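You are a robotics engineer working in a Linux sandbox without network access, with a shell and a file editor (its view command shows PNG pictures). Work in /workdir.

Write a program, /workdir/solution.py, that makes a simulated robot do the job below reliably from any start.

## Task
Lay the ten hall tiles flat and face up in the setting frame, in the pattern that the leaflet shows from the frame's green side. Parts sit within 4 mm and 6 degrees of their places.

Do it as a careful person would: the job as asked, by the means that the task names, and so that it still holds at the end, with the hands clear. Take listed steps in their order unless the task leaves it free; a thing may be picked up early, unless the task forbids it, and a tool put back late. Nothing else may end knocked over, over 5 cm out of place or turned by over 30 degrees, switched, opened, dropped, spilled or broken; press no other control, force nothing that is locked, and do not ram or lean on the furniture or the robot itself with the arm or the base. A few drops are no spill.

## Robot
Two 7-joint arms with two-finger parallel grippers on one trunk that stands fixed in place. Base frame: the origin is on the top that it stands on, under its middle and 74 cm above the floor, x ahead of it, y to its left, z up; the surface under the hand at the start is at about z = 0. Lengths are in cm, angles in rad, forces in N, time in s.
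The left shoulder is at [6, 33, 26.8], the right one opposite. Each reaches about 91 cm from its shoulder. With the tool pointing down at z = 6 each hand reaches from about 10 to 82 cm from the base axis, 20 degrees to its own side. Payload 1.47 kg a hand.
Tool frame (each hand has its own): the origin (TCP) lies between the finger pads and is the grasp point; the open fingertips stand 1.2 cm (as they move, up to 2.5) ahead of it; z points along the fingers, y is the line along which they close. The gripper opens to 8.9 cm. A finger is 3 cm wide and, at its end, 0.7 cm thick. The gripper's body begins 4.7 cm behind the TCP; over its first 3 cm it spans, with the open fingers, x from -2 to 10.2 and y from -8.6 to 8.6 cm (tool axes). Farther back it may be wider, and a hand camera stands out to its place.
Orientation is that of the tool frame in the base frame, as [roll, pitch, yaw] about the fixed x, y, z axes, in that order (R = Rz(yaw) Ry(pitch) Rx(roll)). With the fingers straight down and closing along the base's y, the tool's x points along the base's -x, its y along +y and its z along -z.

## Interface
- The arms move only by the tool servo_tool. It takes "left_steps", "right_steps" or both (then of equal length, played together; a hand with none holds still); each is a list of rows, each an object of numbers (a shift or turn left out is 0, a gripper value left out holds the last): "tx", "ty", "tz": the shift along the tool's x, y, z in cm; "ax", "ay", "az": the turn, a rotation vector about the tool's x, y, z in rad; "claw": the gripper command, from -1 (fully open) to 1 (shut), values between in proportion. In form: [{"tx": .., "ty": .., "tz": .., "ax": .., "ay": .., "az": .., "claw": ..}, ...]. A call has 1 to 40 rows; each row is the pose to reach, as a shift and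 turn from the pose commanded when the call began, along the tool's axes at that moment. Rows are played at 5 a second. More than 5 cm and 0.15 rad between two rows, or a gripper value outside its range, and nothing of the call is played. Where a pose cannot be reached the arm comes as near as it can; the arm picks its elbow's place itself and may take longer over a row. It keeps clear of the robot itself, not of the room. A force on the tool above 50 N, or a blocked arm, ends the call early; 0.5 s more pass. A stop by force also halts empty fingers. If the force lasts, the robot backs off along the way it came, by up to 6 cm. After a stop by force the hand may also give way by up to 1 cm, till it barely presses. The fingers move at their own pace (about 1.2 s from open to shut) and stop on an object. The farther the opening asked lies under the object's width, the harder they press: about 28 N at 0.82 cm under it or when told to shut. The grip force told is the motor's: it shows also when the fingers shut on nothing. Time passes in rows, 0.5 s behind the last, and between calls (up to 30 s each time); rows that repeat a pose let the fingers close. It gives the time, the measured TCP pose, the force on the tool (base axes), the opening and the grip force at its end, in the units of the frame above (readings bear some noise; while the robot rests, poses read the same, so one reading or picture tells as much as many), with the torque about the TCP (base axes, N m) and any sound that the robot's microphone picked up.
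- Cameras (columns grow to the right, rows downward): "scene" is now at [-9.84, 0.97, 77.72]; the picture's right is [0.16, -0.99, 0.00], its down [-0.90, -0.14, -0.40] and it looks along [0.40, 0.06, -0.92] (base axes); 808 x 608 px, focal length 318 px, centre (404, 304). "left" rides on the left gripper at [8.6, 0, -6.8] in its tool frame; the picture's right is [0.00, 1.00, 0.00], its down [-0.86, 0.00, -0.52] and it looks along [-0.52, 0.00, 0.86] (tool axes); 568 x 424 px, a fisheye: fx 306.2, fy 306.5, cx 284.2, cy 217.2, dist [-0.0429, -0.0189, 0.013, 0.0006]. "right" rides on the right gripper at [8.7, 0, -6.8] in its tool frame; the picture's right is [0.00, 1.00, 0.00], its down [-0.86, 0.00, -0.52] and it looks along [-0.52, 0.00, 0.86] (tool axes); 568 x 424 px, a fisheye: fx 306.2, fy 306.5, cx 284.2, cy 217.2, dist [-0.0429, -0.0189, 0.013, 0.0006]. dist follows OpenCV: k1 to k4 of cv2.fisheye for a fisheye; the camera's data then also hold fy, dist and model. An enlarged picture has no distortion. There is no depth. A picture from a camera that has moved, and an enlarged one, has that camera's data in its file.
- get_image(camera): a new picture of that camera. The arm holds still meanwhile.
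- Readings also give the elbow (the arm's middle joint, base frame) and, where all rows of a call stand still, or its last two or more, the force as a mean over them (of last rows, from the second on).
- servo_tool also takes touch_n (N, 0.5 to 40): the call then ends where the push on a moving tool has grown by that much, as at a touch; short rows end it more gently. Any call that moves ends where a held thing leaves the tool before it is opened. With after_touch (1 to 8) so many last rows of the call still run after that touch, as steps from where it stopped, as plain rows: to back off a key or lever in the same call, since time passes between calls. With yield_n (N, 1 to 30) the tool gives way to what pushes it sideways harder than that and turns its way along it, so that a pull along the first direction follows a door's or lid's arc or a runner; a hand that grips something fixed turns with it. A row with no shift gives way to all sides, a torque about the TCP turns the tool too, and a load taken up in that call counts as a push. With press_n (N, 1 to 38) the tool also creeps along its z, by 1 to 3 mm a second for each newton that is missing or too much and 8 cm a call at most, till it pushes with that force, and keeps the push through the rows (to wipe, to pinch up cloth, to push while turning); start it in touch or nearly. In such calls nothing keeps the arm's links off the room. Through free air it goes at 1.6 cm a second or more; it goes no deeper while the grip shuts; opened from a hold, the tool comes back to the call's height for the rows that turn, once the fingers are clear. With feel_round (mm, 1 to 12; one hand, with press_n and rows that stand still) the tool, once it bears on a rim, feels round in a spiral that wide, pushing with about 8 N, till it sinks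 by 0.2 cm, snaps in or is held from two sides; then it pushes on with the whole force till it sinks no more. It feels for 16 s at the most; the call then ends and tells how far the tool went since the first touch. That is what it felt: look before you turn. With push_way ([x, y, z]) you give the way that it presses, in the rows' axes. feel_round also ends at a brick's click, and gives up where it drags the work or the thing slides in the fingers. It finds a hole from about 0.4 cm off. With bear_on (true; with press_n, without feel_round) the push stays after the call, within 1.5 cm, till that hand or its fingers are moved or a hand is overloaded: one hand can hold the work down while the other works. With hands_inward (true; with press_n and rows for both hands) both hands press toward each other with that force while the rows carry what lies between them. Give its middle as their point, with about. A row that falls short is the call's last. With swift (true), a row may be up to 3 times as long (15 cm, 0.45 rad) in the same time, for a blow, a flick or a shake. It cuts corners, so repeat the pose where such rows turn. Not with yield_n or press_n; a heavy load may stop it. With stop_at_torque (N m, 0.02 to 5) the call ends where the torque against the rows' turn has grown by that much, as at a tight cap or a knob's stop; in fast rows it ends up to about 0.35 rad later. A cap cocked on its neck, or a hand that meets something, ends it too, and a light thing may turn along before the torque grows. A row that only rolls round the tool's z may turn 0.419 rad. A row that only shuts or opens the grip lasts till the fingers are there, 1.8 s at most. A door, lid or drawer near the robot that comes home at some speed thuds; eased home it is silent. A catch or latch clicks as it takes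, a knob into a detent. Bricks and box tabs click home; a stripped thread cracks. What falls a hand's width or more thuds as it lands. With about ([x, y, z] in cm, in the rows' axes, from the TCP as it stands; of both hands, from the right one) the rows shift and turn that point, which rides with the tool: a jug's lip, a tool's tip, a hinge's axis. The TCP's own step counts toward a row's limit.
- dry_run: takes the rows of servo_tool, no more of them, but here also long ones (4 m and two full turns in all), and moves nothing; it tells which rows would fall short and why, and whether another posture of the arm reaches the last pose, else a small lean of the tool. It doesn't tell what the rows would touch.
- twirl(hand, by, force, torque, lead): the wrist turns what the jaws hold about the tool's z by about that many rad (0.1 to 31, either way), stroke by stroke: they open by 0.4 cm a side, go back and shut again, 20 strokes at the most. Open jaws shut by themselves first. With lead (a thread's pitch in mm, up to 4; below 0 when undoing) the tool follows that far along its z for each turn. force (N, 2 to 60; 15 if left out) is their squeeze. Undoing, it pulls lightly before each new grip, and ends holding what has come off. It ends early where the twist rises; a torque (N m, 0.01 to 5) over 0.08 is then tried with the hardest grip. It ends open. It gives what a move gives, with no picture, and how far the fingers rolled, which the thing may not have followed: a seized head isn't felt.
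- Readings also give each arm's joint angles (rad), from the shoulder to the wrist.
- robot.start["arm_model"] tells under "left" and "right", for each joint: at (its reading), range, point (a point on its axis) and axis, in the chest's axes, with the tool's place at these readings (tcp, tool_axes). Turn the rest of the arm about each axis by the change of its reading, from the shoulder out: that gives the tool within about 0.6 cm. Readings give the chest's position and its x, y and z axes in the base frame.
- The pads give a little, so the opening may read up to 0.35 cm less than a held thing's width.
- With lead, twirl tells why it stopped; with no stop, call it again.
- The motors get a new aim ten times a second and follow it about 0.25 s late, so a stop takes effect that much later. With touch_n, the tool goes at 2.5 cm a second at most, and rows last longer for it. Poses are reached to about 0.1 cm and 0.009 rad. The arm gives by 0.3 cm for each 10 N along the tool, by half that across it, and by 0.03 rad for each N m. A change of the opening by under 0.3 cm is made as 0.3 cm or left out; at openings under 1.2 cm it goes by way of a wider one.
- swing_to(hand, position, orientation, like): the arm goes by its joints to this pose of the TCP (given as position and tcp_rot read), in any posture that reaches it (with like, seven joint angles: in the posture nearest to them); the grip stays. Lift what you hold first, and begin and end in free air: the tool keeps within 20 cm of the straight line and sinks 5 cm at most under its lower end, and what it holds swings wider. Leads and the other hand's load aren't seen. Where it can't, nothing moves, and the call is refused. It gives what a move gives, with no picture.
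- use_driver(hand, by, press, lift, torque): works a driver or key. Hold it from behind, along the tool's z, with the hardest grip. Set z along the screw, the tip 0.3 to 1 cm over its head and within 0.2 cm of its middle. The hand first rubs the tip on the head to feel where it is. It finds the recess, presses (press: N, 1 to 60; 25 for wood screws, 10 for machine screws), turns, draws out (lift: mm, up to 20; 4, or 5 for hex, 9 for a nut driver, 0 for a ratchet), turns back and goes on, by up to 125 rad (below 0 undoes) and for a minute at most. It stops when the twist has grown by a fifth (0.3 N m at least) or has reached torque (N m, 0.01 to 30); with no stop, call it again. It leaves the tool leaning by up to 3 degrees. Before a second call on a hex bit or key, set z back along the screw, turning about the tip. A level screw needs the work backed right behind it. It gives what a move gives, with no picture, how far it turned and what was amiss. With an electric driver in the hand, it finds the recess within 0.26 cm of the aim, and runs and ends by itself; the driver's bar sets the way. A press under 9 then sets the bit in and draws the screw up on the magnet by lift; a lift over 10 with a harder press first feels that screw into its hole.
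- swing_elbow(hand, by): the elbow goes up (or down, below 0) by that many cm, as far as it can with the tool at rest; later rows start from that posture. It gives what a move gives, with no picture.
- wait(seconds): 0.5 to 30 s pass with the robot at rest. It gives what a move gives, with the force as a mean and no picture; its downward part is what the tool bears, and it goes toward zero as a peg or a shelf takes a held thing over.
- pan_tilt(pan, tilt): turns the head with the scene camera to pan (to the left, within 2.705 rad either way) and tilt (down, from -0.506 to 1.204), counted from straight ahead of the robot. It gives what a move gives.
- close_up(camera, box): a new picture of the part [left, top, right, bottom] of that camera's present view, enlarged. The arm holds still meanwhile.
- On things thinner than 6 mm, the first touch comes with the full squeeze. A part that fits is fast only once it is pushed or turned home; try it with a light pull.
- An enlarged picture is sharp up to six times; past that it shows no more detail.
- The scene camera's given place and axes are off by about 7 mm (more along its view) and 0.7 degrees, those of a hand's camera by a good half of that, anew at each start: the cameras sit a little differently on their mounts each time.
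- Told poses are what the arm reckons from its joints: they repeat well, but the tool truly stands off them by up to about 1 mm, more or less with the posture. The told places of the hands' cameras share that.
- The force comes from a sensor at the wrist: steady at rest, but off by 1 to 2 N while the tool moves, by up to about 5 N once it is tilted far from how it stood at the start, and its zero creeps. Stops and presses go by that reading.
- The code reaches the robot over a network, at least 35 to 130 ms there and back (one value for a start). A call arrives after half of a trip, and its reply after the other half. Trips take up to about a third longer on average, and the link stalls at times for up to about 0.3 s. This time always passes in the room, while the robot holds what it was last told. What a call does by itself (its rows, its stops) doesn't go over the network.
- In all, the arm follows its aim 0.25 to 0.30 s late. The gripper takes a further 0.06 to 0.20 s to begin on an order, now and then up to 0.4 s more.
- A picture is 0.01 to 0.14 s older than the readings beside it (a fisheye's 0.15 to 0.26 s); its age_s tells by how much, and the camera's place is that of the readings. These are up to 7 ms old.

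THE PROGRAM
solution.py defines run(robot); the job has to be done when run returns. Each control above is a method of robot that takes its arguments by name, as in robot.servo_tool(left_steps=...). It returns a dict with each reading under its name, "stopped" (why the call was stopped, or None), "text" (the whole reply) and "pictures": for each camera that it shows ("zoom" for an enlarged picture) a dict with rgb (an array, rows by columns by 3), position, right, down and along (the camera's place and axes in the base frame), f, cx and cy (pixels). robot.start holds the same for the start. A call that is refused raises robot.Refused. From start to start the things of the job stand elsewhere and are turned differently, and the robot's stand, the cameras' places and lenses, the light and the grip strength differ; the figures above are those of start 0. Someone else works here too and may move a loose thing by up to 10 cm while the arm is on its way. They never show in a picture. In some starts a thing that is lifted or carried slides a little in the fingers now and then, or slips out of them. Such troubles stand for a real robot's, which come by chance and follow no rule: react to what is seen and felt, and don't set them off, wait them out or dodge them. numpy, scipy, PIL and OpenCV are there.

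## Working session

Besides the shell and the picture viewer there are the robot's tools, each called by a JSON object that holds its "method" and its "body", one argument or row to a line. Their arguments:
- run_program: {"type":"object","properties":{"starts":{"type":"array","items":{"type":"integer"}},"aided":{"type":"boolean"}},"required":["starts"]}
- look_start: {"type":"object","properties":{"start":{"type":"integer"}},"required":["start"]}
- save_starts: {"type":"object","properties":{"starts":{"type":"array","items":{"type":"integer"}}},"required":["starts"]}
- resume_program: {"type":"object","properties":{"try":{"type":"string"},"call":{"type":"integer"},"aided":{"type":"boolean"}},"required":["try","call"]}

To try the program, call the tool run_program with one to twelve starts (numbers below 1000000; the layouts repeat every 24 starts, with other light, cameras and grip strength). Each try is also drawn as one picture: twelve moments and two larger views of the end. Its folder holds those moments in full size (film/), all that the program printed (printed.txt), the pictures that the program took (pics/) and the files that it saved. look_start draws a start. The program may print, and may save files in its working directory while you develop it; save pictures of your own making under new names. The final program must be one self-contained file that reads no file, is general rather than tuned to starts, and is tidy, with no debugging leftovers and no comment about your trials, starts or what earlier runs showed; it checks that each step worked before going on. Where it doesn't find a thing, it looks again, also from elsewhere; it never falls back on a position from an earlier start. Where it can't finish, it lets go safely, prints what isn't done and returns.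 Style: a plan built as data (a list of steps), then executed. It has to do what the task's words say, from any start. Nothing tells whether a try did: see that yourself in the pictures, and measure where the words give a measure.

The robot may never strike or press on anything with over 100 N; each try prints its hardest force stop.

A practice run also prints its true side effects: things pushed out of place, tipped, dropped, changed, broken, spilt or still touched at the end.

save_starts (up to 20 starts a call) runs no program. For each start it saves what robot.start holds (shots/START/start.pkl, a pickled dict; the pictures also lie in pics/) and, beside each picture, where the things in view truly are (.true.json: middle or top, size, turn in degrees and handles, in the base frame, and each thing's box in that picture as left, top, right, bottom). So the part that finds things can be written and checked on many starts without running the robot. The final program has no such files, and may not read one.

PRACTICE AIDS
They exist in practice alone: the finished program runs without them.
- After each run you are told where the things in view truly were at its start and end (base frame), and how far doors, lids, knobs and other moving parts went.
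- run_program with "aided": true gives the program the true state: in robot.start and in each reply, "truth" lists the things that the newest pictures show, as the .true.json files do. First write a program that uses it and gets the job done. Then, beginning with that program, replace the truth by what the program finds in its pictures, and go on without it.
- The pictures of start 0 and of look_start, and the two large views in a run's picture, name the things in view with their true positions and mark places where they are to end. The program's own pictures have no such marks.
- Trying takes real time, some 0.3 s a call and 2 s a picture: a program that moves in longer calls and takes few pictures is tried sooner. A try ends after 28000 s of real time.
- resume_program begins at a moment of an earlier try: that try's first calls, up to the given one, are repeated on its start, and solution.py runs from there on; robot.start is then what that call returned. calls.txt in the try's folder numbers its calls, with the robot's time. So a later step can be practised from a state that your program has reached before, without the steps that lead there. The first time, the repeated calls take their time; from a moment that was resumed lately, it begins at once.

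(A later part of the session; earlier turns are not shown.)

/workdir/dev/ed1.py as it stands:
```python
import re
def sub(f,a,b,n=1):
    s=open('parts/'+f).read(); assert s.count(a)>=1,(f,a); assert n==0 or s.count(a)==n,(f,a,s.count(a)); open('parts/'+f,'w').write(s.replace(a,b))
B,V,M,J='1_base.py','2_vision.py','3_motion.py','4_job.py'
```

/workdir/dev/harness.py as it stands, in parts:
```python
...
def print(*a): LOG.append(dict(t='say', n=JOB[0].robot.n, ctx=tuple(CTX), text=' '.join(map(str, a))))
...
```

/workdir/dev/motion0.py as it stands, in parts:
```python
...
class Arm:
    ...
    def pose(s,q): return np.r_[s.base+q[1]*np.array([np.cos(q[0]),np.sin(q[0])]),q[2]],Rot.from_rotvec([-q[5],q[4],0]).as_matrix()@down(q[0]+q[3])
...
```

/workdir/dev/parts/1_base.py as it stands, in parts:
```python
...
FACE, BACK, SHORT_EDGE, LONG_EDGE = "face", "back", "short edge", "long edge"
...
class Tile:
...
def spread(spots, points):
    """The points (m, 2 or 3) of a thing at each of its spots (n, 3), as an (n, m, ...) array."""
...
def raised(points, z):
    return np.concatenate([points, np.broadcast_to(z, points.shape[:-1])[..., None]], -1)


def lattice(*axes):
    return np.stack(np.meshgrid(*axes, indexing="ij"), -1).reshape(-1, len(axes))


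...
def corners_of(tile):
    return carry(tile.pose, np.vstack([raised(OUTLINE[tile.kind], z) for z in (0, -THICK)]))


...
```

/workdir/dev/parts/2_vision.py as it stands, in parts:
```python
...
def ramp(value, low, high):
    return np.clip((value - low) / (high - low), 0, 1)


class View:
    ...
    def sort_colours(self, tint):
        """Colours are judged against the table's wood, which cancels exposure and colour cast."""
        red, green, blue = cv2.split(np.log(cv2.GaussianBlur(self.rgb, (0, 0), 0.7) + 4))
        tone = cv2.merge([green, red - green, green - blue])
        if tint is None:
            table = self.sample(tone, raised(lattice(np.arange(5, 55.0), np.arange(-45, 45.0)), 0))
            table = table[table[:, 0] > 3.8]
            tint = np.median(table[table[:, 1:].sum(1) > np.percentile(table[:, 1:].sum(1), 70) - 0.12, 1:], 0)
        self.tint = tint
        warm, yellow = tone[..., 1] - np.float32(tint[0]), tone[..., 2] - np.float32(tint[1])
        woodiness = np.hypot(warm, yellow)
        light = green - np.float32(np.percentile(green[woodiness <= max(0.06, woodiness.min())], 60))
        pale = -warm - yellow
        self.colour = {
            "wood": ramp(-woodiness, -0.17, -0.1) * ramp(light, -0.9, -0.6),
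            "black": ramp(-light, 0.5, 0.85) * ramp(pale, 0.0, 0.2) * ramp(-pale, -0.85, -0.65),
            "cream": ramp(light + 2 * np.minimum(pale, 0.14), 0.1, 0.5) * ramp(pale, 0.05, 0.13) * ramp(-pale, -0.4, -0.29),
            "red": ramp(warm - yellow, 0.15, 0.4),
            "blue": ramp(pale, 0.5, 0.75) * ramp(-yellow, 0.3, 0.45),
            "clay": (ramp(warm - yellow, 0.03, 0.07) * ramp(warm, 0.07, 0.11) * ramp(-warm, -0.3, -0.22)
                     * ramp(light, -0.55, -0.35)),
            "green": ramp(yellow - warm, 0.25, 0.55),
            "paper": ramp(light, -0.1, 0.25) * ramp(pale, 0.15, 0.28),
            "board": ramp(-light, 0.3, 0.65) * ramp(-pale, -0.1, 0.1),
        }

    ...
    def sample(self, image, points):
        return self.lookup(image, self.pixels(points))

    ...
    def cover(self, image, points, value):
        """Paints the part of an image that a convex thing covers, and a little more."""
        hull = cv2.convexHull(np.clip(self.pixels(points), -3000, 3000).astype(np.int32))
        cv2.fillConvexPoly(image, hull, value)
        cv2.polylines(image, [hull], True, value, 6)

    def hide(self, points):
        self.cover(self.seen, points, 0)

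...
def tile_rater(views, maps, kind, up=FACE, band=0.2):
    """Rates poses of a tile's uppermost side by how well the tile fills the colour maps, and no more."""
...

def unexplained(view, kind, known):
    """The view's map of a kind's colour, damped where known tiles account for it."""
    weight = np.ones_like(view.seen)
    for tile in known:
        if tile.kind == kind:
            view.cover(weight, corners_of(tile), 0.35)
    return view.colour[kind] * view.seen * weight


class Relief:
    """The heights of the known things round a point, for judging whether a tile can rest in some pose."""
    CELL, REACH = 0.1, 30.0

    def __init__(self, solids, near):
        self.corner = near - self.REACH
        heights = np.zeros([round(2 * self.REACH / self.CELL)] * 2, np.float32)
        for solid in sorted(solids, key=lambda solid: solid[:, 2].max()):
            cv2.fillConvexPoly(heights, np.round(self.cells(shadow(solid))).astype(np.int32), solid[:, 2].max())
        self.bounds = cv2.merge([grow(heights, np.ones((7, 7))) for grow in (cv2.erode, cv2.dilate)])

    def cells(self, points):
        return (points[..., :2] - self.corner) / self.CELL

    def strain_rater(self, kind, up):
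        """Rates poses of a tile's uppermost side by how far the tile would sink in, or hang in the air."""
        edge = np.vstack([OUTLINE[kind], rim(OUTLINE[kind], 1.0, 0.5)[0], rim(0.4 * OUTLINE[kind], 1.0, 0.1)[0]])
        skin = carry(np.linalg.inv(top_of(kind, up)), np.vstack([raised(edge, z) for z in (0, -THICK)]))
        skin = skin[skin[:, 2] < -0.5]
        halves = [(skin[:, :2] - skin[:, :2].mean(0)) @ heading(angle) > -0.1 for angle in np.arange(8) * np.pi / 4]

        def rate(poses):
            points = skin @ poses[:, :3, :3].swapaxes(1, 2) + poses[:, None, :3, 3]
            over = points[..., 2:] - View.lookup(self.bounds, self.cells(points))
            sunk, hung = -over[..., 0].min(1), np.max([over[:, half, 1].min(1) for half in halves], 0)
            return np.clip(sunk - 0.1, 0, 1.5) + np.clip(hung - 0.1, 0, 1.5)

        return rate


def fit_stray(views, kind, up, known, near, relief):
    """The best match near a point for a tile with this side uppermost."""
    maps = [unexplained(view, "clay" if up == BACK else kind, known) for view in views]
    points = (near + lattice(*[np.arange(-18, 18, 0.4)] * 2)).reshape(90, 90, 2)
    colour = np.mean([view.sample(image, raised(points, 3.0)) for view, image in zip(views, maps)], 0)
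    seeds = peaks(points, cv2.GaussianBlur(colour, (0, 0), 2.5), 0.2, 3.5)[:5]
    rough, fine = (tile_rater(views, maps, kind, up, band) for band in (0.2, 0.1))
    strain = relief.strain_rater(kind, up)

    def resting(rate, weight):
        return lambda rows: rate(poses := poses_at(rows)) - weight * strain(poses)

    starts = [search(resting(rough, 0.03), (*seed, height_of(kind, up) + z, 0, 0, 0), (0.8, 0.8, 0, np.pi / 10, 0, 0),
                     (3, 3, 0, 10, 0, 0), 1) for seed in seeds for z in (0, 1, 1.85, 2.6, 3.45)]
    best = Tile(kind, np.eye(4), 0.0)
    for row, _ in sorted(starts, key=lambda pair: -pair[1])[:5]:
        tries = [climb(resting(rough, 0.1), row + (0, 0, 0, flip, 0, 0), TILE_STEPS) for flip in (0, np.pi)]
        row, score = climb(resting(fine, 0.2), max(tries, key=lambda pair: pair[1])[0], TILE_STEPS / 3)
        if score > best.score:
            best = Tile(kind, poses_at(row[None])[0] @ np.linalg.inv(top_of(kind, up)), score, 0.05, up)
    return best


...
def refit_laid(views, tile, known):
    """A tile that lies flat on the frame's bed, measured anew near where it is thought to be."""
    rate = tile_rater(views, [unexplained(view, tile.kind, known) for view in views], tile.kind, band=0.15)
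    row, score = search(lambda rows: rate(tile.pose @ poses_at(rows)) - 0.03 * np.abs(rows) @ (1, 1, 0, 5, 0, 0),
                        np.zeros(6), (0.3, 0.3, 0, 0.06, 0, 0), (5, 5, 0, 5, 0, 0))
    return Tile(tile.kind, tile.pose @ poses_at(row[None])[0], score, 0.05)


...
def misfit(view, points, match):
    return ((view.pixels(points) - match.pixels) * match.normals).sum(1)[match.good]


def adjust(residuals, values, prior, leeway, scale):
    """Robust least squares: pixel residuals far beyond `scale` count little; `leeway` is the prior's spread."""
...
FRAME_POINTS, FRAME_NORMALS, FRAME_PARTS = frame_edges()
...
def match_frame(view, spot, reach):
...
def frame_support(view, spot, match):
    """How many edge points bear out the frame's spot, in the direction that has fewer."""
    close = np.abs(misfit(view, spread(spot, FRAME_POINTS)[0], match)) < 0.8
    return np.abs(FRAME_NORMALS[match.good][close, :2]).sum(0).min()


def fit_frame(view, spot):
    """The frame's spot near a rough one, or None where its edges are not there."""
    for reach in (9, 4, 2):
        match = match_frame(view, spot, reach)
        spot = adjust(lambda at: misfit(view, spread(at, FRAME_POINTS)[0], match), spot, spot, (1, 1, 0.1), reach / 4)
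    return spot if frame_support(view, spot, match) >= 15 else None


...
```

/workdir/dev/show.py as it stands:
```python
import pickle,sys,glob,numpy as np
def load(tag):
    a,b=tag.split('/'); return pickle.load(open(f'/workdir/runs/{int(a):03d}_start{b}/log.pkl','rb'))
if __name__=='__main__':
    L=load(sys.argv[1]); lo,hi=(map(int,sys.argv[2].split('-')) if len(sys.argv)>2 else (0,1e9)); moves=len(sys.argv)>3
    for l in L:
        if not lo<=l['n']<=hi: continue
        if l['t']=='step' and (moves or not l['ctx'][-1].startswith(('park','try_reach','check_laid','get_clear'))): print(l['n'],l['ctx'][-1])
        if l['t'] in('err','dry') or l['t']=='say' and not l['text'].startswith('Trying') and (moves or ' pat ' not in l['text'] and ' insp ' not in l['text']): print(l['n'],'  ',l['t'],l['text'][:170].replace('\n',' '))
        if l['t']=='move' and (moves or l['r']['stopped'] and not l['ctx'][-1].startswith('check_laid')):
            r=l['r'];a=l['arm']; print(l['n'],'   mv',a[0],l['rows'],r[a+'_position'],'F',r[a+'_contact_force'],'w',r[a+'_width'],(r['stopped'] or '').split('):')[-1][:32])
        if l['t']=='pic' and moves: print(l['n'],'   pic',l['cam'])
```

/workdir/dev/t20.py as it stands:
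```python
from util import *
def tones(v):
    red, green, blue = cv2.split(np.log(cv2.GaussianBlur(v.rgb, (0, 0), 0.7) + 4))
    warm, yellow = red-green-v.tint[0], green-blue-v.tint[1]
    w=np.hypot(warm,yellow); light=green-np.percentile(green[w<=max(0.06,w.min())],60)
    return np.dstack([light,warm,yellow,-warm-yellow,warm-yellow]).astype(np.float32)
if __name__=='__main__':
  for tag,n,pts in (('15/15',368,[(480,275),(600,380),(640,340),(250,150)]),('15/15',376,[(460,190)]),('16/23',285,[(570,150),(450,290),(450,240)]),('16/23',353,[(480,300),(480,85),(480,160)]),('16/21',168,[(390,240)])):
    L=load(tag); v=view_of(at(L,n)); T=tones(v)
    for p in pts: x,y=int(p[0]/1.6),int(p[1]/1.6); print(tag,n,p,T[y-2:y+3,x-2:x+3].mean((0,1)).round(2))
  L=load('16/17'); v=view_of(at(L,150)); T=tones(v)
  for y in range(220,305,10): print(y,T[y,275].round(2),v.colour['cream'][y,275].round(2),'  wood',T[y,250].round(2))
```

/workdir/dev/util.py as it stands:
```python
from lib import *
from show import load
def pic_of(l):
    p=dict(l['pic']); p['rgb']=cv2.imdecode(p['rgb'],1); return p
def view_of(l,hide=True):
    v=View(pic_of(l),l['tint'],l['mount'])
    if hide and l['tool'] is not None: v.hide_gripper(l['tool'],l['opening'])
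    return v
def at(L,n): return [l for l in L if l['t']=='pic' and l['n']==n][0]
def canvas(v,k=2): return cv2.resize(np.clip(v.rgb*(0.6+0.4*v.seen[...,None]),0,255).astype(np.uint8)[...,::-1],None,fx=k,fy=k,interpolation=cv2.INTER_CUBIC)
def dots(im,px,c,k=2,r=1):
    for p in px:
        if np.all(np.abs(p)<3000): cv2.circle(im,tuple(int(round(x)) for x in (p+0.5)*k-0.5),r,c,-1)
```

View /tmp/a.png

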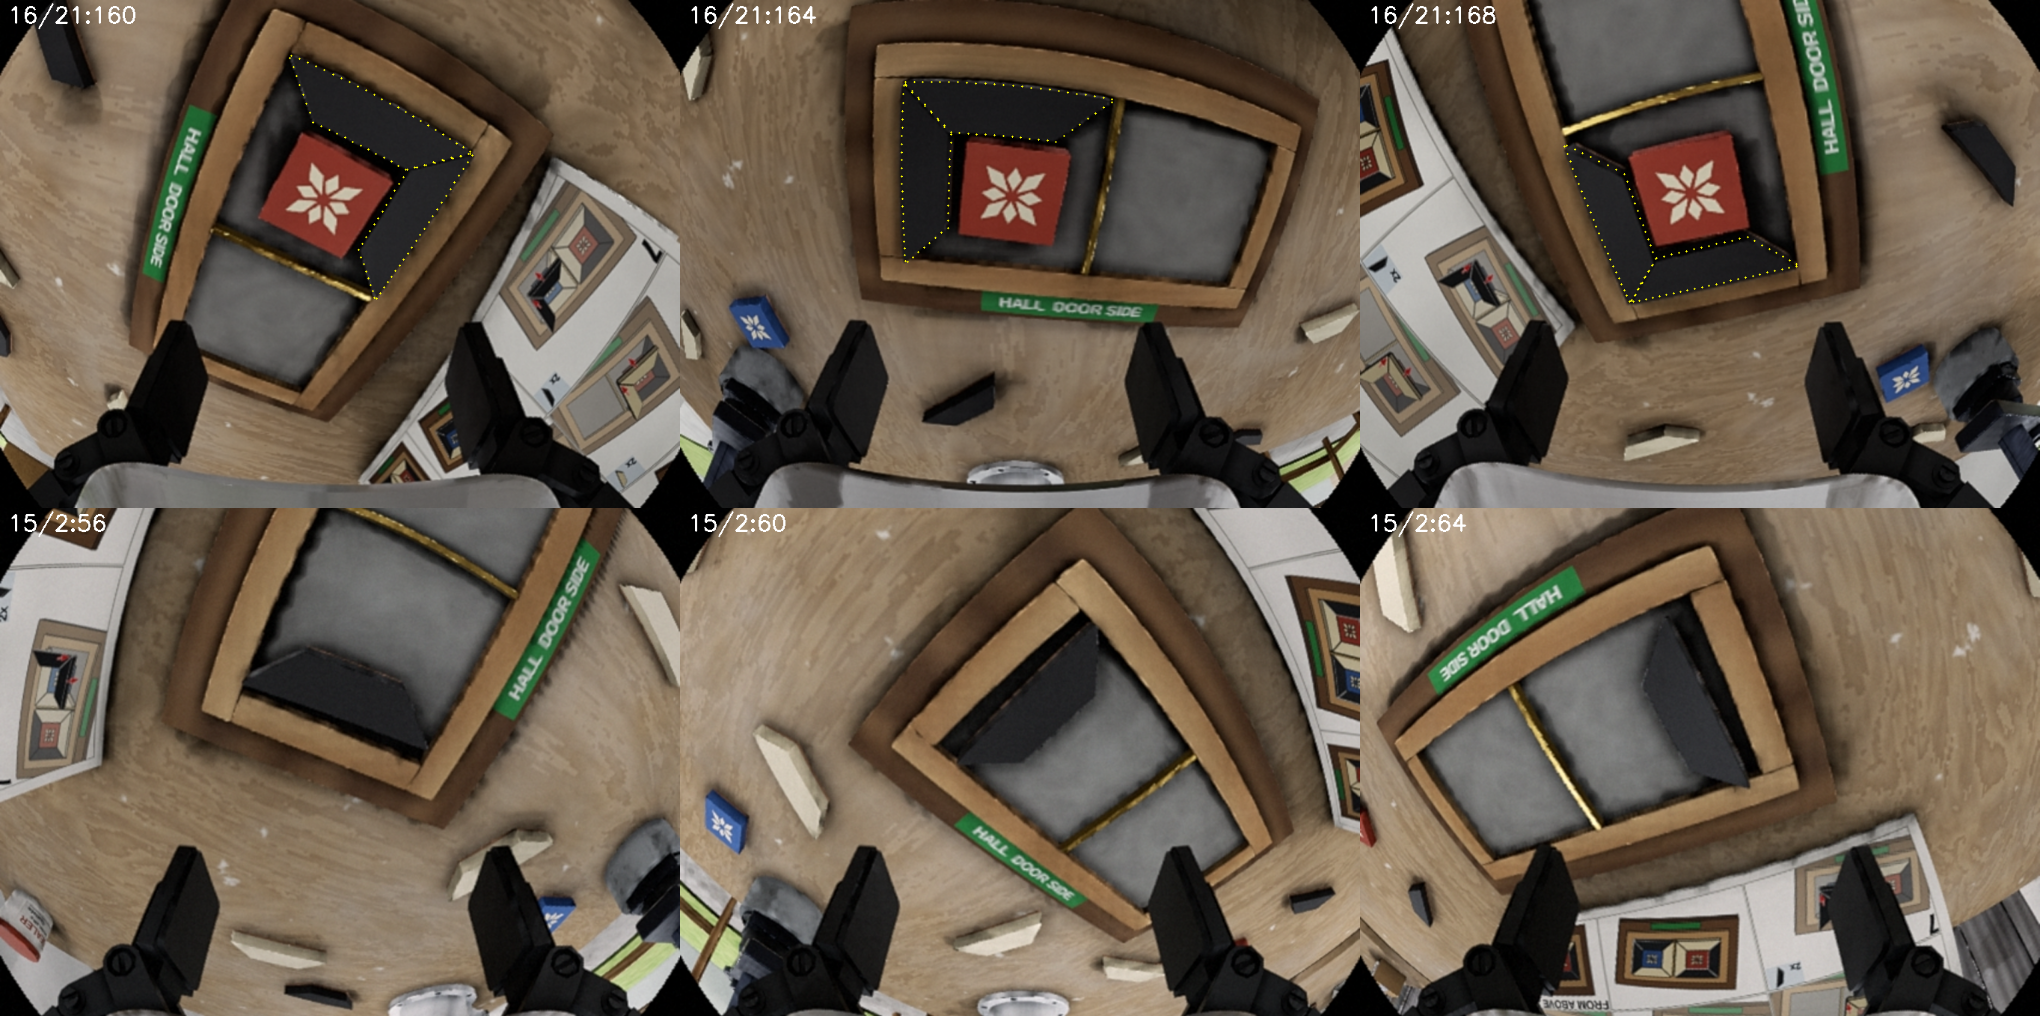

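```bash
cd /workdir/dev; cp /tmp/t.py t26.py; python3 t26.py
```

```text
(350, 182) [-1.4  -0.15 -0.21  0.36  0.06] [34. 35. 36.]
(380, 152) [-1.34 -0.12 -0.22  0.34  0.09] [36. 36. 37.]
(330, 170) [-2.28 -0.06 -0.06  0.12 -0.  ] [11. 11.  9.]
(295, 214) [-1.89 -0.14 -0.14  0.28 -0.  ] [16. 17. 16.]
(380, 119) [-0.37  0.04  0.09 -0.13 -0.05] [140. 120.  93.]
(420, 242) [-0.13 -0.14 -0.19  0.33  0.05] [123. 124. 124.]
black 308 [-2.22 -1.97 -1.83 -1.27 -0.98 -0.28]
red 118 [-1.84 -1.53 -1.17 -0.86 -0.69 -0.63]
blue 54 [-1.   -0.91 -0.74 -0.48 -0.35 -0.3 ]
```

View /tmp/a.png

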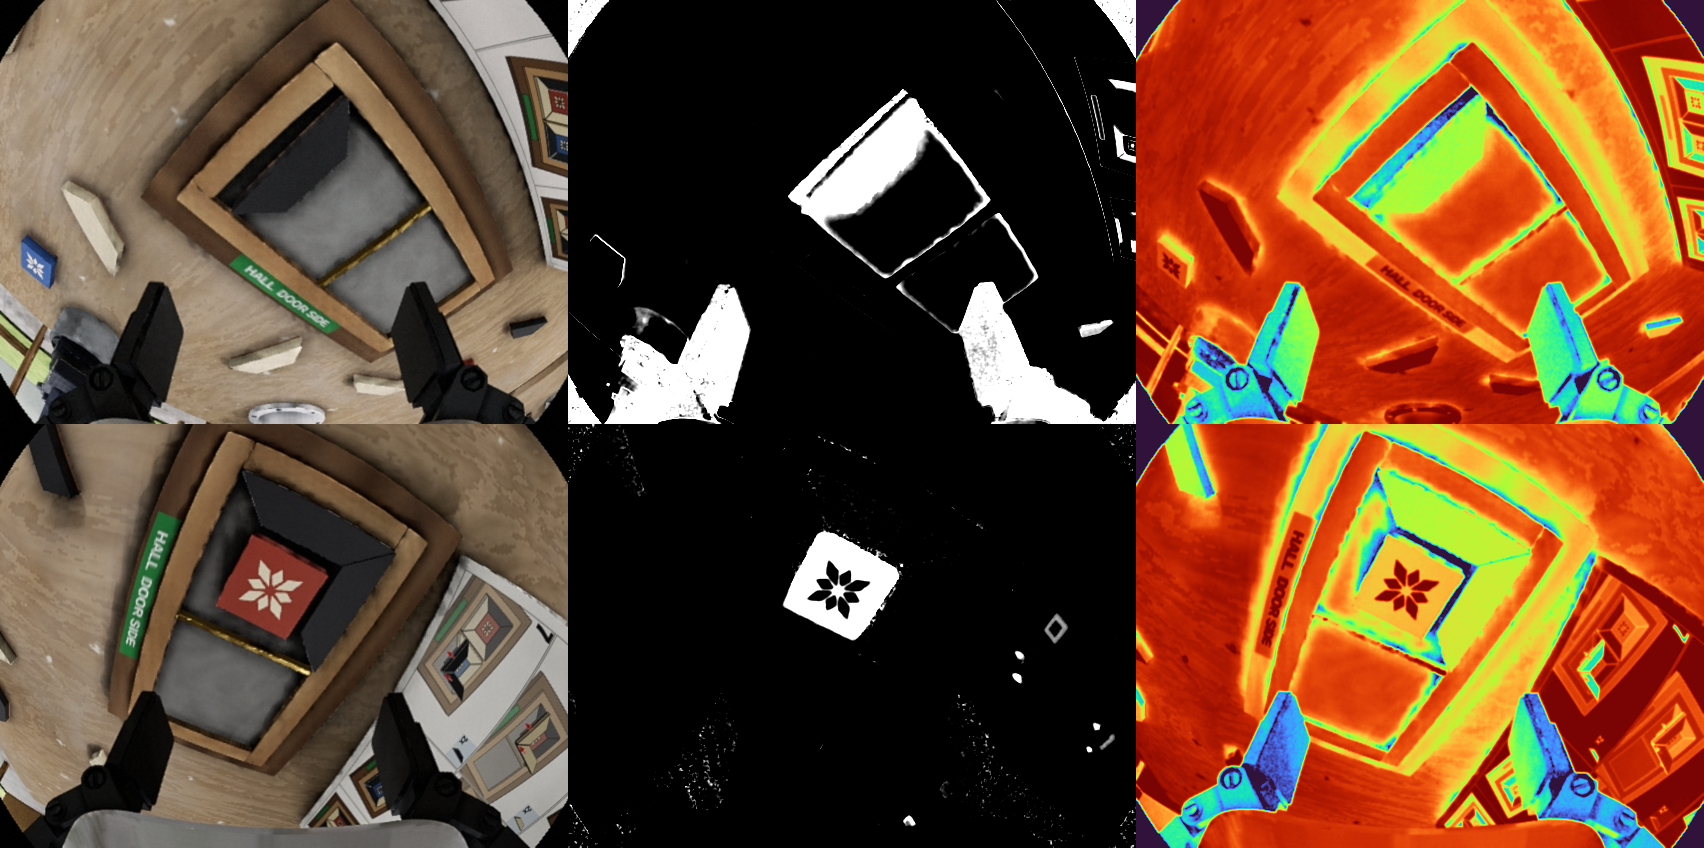

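```bash
cd /workdir/dev; cat > /tmp/e.py <<'E'
exec(open('ed1.py').read())
sub(V,'''        light = green - np''','''        self.light = light = green - np''')
sub(V,'''def unexplained(view, kind, known):
    """The view's map of a kind's colour, damped where known tiles account for it."""
    weight = np.ones_like(view.seen)
    for tile in known:
        if tile.kind == kind:
            view.cover(weight, corners_of(tile), 0.35)
    return view.colour[kind] * view.seen * weight
''','''def unexplained(view, colour, known, near):
    """The view's map of a colour, without the deep shadows, and damped where known tiles account for it."""
    image, weight = view.colour[colour] * view.seen, np.ones_like(view.seen)
    points = raised(near + lattice(*[np.arange(-10, 10, 0.2)] * 2), 3.0)
    lights = view.sample(view.light, points)[view.sample(cv2.erode(image, np.ones((7, 7))), points) > 0.9]
    if len(lights) and colour in ("black", "red", "blue"):
        image *= ramp(view.light - np.float32(np.median(lights)), -0.5, -0.25)
    for tile in known:
        if tile.kind == colour:
            view.cover(weight, corners_of(tile), 0.35)
    return image * weight
''')
sub(V,'else kind, known) for view in views]','else kind, known, near) for view in views]')
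sub(V,'''    rate = tile_rater(views, [unexplained(view, tile.kind, known) for view in views], tile.kind, band=0.15)
''','''    maps = [unexplained(view, tile.kind, known, tile.pose[:2, 3]) for view in views]
    rate = tile_rater(views, maps, tile.kind, band=0.15)
''')
E
python3 /tmp/e.py; OMP_NUM_THREADS=1 python3 t25.py '01[56]' | awk '{print}' | grep -v "z 0.8 err" ; OMP_NUM_THREADS=1 python3 t25.py '01[234]' 2>&1 | tail -30
```

```text
15/2:64 black [0.72, 0.0, 0.46, 0.61] face tilt 5 | true tilt 0 z 2.7 err [-0.3 -0.   0.1] yaw -0 6s
15/2:83 black [0.73, 0.0, 0.37, 0.6] face tilt 3 | true tilt 0 z 2.7 err [ 0.1 -0.1  0. ] yaw -0 6s
15/2:149 red [0.98, 0.0, 0.52] face tilt 2 | true tilt 0 z 3.4 err [ 0.1 -0.   0.1] yaw 0 3s
16/11:372 black [0.34, 0.0, 0.55, 0.72] short edge tilt 91 | true tilt 90 z 1.3 err [-0.2 -0.4 -0. ] yaw -0 7s
16/12:253 cream [1.0, 0.0, 0.61, 0.5] face tilt 5 | true tilt 5 z 3.2 err [-0. -0. -0.] yaw 0 7s
16/21:168 red [0.95, 0.0, 0.49] face tilt 3 | true tilt 0 z 2.7 err [-0.   0.1  0.2] yaw -0 4s
16/21:185 red [0.95, 0.0, 0.49] face tilt 3 | true tilt 0 z 2.7 err [0.  0.1 0.2] yaw -1 4s
16/21:215 red [0.94, 0.0, 0.5] face tilt 2 | true tilt 0 z 2.7 err [0.1 0.1 0.2] yaw -1 3s
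16/21:245 red [0.96, 0.0, 0.5] face tilt 2 | true tilt 0 z 2.7 err [0.  0.1 0.1] yaw 0 3s
16/22:155 cream [0.99, 0.0, 0.57, 0.56] face tilt 16 | true tilt 17 z 3.1 err [ 0.1 -0.  -0. ] yaw 0 8s
16/23:272 blue [0.96, 0.0, 0.53] face tilt 20 | true tilt 23 z 3.6 err [-0.1  0.  -0. ] yaw -0 4s
16/23:293 blue [0.0, 0.84, 0.0] back tilt 179 2s
```

```bash
cd /workdir/dev; cat > /tmp/e.py <<'E'
exec(open('ed1.py').read())
s=open('parts/'+V).read()
a=s.index('def unexplained('); b=s.index('class Relief')
s=s[:a]+'''def unexplained(view, kind, up, known, near):
    """The view's map of the colour of a tile's uppermost side, damped where known tiles account for it."""
    colour = "clay" if up == BACK else kind
    image, weight = view.colour[colour] * view.seen, np.ones_like(view.seen)
    points = raised(near + lattice(*[np.arange(-10, 10, 0.2)] * 2), 3.0)
    lights = view.sample(view.light, points)[view.sample(cv2.erode(image, np.ones((7, 7))), points) > 0.9]
    if len(lights) and up == FACE and kind != "cream":  # deep shadows pass for a dark glaze
        image *= ramp(view.light - np.float32(np.median(lights)), -0.5, -0.25)
    for tile in known:
        if tile.kind == colour:
            view.cover(weight, corners_of(tile), 0.35)
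    return image * weight


'''+s[b:]
open('parts/'+V,'w').write(s)
sub(V,'unexplained(view, "clay" if up == BACK else kind, known, near)','unexplained(view, kind, up, known, near)')
sub(V,'unexplained(view, tile.kind, known, tile.pose[:2, 3])','unexplained(view, tile.kind, FACE, known, tile.pose[:2, 3])')

# frame fit
sub(V,'''def fit_frame(view, spot):
    """The frame's spot near a rough one, or None where its edges are not there."""
    for reach in (9, 4, 2):
        match = match_frame(view, spot, reach)
        spot = adjust(lambda at: misfit(view, spread(at, FRAME_POINTS)[0], match), spot, spot, (1, 1, 0.1), reach / 4)
    return spot if frame_support(view, spot, match) >= 15 else None
''','''def fit_frame(view, rough):
    """The frame's spot near a rough one, or None where its edges are not there. A few edges can only confirm it."""
    spot = rough
    for reach in (9, 4, 2):
        match = match_frame(view, spot, reach)
        spot = adjust(lambda at: misfit(view, spread(at, FRAME_POINTS)[0], match), spot, spot, (1, 1, 0.1), reach / 4)
    fewer, more = frame_support(view, spot, match)
    confirmed = fewer >= 3 and more >= 25 and np.abs((spot - rough) * (1, 1, 10)).max() < 0.3
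    return spot if fewer >= 15 or confirmed else None
''')
sub(V,'''in the direction that has fewer."""''','''in each of its two directions; the lower count first."""''')
sub(V,'return np.abs(FRAME_NORMALS[match.good][close, :2]).sum(0).min()','return np.sort(np.abs(FRAME_NORMALS[match.good][close, :2]).sum(0))')
E
python3 /tmp/e.py; cat > t27.py <<'E'
from util import *
import glob
out=[]
for d in sorted(glob.glob('/workdir/runs/01[56]_start*')):
    r,s=d.split('/')[-1].split('_start'); L=load(f'{int(r)}/{s}')
    for l in [l for l in L if l['t']=='pic' and l['ctx'][-1].startswith('set_in')][:22]:
        v=view_of(l); 
        if l['load']: v.hide(corners_of(Tile(l['load'],l['tool']@l['held'])))
        spot=l['frame']
        for reach in (9, 4, 2):
            match = match_frame(v, spot, reach)
            spot = adjust(lambda at: misfit(v, spread(at, FRAME_POINTS)[0], match), spot, spot, (1, 1, 0.1), reach / 4)
        sup=frame_support(v,spot,match); out.append((*sup,np.abs((spot-l['frame'])*(1,1,10)).max()))
        if sup[0]<15: print(r,s,l['n'],l['ctx'][-1],sup,((spot-l['frame'])*(1,1,10)).round(2),fit_frame(v,l['frame']) is not None)
print(np.percentile(out,(5,50,95),0).round(2))
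E
python3 t27.py | cut -c1-120
```

```text
Traceback (most recent call last):
  File "/workdir/dev/t27.py", line 6, in <module>
    for l in [l for l in L if l['t']=='pic' and l['ctx'][-1].startswith('set_in')][:22]:
                                                ~~~~~~~~^^^^
IndexError: tuple index out of range
```

```bash
cd /workdir/dev; sed -i "s/l\['t'\]=='pic' and l\['ctx'\]\[-1\]/l['t']=='pic' and l['ctx'] and l['ctx'][-1]/" t27.py; python3 t27.py | cut -c1-120
```

```text
016 18 290 set_in right-far r/0/0.0 [ 14. 109.] [ 0.13  0.05 -0.01] True
016 3 333 set_in right-near l/180/0.0 [  4. 117.] [-0.05  0.01 -0.01] True
016 3 362 set_in right-near l/180/0.0 [  4. 117.] [-0.18  0.16 -0.05] True
016 3 391 set_in right-near l/180/0.0 [  4. 119.] [-0.24  0.14 -0.07] True
016 3 420 set_in right-near l/180/0.0 [  4. 119.] [-0.21  0.12 -0.06] True
016 3 449 set_in right-near l/180/0.0 [  4. 102.] [-0.21  0.11 -0.02] True
016 3 478 set_in right-near l/180/0.0 [ 4. 87.] [-0.15  0.09  0.01] True
016 3 507 set_in right-near l/180/0.0 [  4. 104.] [-0.16  0.13  0.06] True
016 3 536 set_in right-near l/180/0.0 [  4. 118.] [-0.16  0.12 -0.06] True
016 3 565 set_in right-near l/180/0.0 [  4. 103.] [-0.16  0.12 -0.02] True
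016 3 594 set_in right-near l/180/0.0 [  4. 120.] [-0.17  0.14 -0.05] True
016 3 623 set_in right-near l/180/0.0 [  4. 118.] [-0.16  0.13 -0.03] True
016 3 652 set_in right-near l/180/0.0 [  4. 106.] [-0.16  0.11 -0.02] True
016 3 681 set_in right-near l/180/0.0 [  4. 120.] [-0.18  0.1  -0.06] True
016 9 253 set_in right-far l/0/0.0 [ 13. 122.] [ 0.03 -0.06  0.04] True
016 9 282 set_in right-far l/0/0.0 [  4. 120.] [-0.21  0.16  0.05] True
016 9 311 set_in right-far l/0/0.0 [ 10. 122.] [-0.08 -0.17  0.05] True
016 9 419 set_in right-near l/180/0.0 [ 13. 121.] [-0.1  -0.04  0.01] True
[[4.00e+00 5.90e+01 2.00e-02]
 [4.60e+01 8.70e+01 7.00e-02]
 [8.70e+01 1.22e+02 1.80e-01]]
```

```bash
cd /workdir/dev; cat > t28.py <<'E'
from show import load
import glob,sys
for d in sorted(glob.glob('/workdir/runs/%s_start*'%sys.argv[1])):
    r,s=d.split('/')[-1].split('_start')
    try: L=load(f'{int(r)}/{s}')
    except Exception: continue
    M=[l for l in L if l['t']=='move']
    for p,l in zip(M,M[1:]):
        if l.get('touch')==20 and (l['r']['stopped'] or len(sys.argv)>2):
            a=l['arm']; print(r,s,l['n'],l['ctx'][-1][:60],l['rows'],p['r'][a+'_position'],p['r'][a+'_tcp_rot'],l['r'][a+'_position'],l['r'][a+'_contact_force'],'dt %.1f'%(l['r']['clock']-p['r']['clock']),'\n   ',l['text'][:300])
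E
python3 t28.py '01[56]'; python3 t28.py '016' all | grep -v '^   ' | cut -c1-200 | head -24
```

```text
016 12 318 drag r cream(7.8,-18.3,1.6 t0 e0 s0.99) T T 15 [7.9, -18.25, 4.05] [2.843, 0.003, 0.784] [9.09, -17.76, 4.06] [0.3, -1.8, 1.9] dt 1.5 
    
016 17 388 drag r black(23.1,-38.3,1.6 t0 e0 s1.00) T T 8 [23.17, -38.25, 4.05] [2.838, -0.005, -0.415] [23.88, -40.0, 4.07] [-0.1, -0.6, 2.5] dt 1.6 
    
016 21 251 settle left-middle r red(35.2,-6.0,4.0 t9 e0 s0.75) T T 33 [35.24, -5.95, 5.91] [-3.14, 0.002, 0.595] [34.81, -5.61, 5.89] [0.3, -1.1, 2.9] dt 3.2 
    
016 12 318 drag r cream(7.8,-18.3,1.6 t0 e0 s0.99) T T 15 [7.9, -18.25, 4.05] [2.843, 0.003, 0.784] [9.09, -17.76, 4.06] [0.3, -1.8, 1.9] dt 1.5 
016 12 327 drag r cream(9.1,-17.8,1.6 t0 e0 s0.82) T T 9 [8.69, -17.8, 4.06] [2.838, 0.0, 0.768] [12.37, -16.29, 4.02] [-1.6, -1.2, 3.5] dt 2.5 
016 16 207 drag l cream(21.2,-26.0,1.6 t0 e0 s0.92) T T 9 [21.13, -26.3, 4.09] [2.841, 0.0, -1.297] [23.96, -29.17, 4.08] [-0.6, 1.9, 5.4] dt 2.4 
016 16 241 drag l cream(10.5,-0.2,1.6 t0 e0 s0.94) T T 9 [11.0, 0.25, 3.88] [2.541, 0.005, -0.414] [14.92, 0.25, 3.86] [-2.7, 0.2, 5.1] dt 2.4 
016 16 332 drag r black(6.7,20.3,1.6 t0 e0 s1.00) T T 21 [8.13, 19.9, 3.7] [-2.34, 0.0, 1.146] [8.17, 9.91, 3.68] [0.2, 1.7, 4.6] dt 4.8 
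016 17 240 drag l cream(16.0,22.4,1.6 t0 e0 s0.94) T T 9 [15.96, 22.4, 4.06] [2.84, 0.002, -1.491] [18.72, 19.58, 4.04] [-1.8, 0.3, 4.5] dt 2.4 
016 17 296 drag r cream(17.6,-23.2,1.6 t0 e0 s0.93) T T 9 [17.55, -23.29, 4.04] [-2.84, 0.001, 1.171] [20.35, -20.46, 4.06] [-1.7, -1.2, 5.0] dt 2.5 
016 17 388 drag r black(23.1,-38.3,1.6 t0 e0 s1.00) T T 8 [23.17, -38.25, 4.05] [2.838, -0.005, -0.415] [23.88, -40.0, 4.07] [-0.1, -0.6, 2.5] dt 1.6 
016 17 397 drag r black(23.8,-40.1,1.6 t0 e0 s1.00) T T 9 [23.3, -39.0, 4.05] [-2.843, 0.0, -0.414] [26.99, -40.44, 4.05] [-2.0, 1.3, 4.8] dt 2.5 
016 18 273 drag r cream(6.5,-19.4,1.6 t0 e0 s0.92) T T 29 [5.43, -19.5, 3.86] [2.541, 0.002, 1.609] [-7.5, -14.14, 3.84] [2.9, 0.7, 6.0] dt 6.5 
016 19 202 drag l cream(9.4,-19.5,1.6 t0 e0 s0.93) T T 15 [10.3, -19.18, 3.91] [2.541, -0.002, -1.136] [10.33, -12.39, 3.9] [-0.1, -2.0, 3.2] dt 3.6 
016 19 295 drag l cream(12.2,49.3,1.6 t0 e0 s0.73) T T 9 [12.22, 49.4, 4.44] [-2.842, -0.002, 1.876] [12.23, 53.32, 4.05] [-0.8, -3.9, 7.6] dt 2.6 
016 19 347 drag l cream(12.2,53.3,1.6 t0 e0 s0.73) T T 9 [12.25, 53.28, 4.07] [-2.838, 0.003, 1.878] [12.27, 57.28, 4.06] [-1.2, -1.4, 3.7] dt 2.4 
016 19 375 drag l cream(12.2,57.3,1.6 t0 e0 s0.73) T T 9 [12.25, 57.29, 4.07] [-2.848, 0.002, 1.482] [12.35, 61.24, 4.07] [0.5, -1.5, 5.9] dt 2.4 
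016 19 419 drag l cream(12.3,61.2,1.6 t0 e0 s0.73) T T 9 [12.35, 61.3, 4.06] [-2.84, 0.002, 1.482] [8.39, 61.37, 4.07] [2.5, 1.0, 5.0] dt 2.4 
016 20 284 drag l cream(5.0,10.5,1.6 t0 e0 s0.99) T T 9 [5.78, 10.7, 3.88] [2.543, 0.0, -1.309] [9.49, 12.18, 3.87] [-0.8, -1.1, 3.9] dt 2.4 
016 20 373 drag r black(5.3,-18.4,1.6 t0 e0 s0.94) T T 14 [5.4, -18.42, 4.06] [2.841, 0.005, -0.366] [10.33, -13.43, 4.09] [-1.3, -1.0, 3.6] dt 3.4 
016 20 388 drag r black(9.2,-14.6,1.6 t0 e0 s1.00) T T 9 [9.03, -14.67, 4.1] [-2.845, -0.002, 1.662] [10.56, -10.93, 4.09] [-0.7, -2.6, 4.3] dt 2.5 
016 21 251 settle left-middle r red(35.2,-6.0,4.0 t9 e0 s0.75) T T 33 [35.24, -5.95, 5.91] [-3.14, 0.002, 0.595] [34.81, -5.61, 5.89] [0.3, -1.1, 2.9] dt 3.2 
016 21 351 drag l cream(23.7,-39.2,1.6 t0 e0 s0.99) T T 9 [23.82, -39.15, 4.11] [2.838, -0.002, -0.74] [27.67, -37.69, 4.12] [0.1, 0.1, 4.8] dt 2.3 
016 21 415 drag l cream(-4.6,11.6,1.6 t0 e0 s0.95) T T 9 [-4.71, 11.5, 4.04] [3.138, 0.002, 2.447] [-2.05, 14.07, 4.03] [-1.5, -1.2, 3.6] dt 2.4 
016 22 350 drag l black(12.3,19.0,1.6 t0 e0 s0.78) T T 9 [12.24, 18.91, 4.04] [-2.843, 0.002, -0.581] [15.03, 16.05, 4.03] [-1.5, 2.0, 4.2] dt 2.4 
016 3 200 drag r cream(5.6,-18.4,1.6 t0 e0 s0.88) T T 14 [5.58, -18.34, 4.06] [2.84, 0.007, -0.311] [10.48, -13.5, 4.03] [-2.1, -1.6, 5.1] dt 3.4 
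```

```bash
cd /workdir/dev; python3 - <<'E'
from show import load
for tag,n in (('16/12',318),('16/17',388),('16/21',251)):
    l=[l for l in load(tag) if l['t']=='move' and l['n']==n][0]; print(l['r']['stopped'])
E
ls ../runs/016_start12; grep -n "^31[5-9]\|^ *31[5-9]" ../runs/016_start12/calls.txt | cut -c1-250; cat ../runs/016_start12/printed.txt | tail -5 | cut -c1-300
```

```text
stopped in row 5 (right hand): the force on the tool passed its limit at 50 N (the readings are from after the stop); the commanded pose is now the measured one
stopped in row 6 (right hand): the force on the tool passed its limit at 50 N (the readings are from after the stop); the commanded pose is now the measured one
stopped in row 14 (right hand): the force on the tool passed its limit at 50 N (the readings are from after the stop); the commanded pose is now the measured one
calls.txt
film
film.png
log.pkl
pics
printed.txt
solution.py
315:315 442.5 s servo_tool
316:316 443.6 s servo_tool
317:317 446.6 s servo_tool
318:318 448.1 s servo_tool
319:319 449.3 s servo_tool
GOOD 10 worst 0.16 1.0 laid 10 dry 91 cpu 51 setbacks 6 []
```

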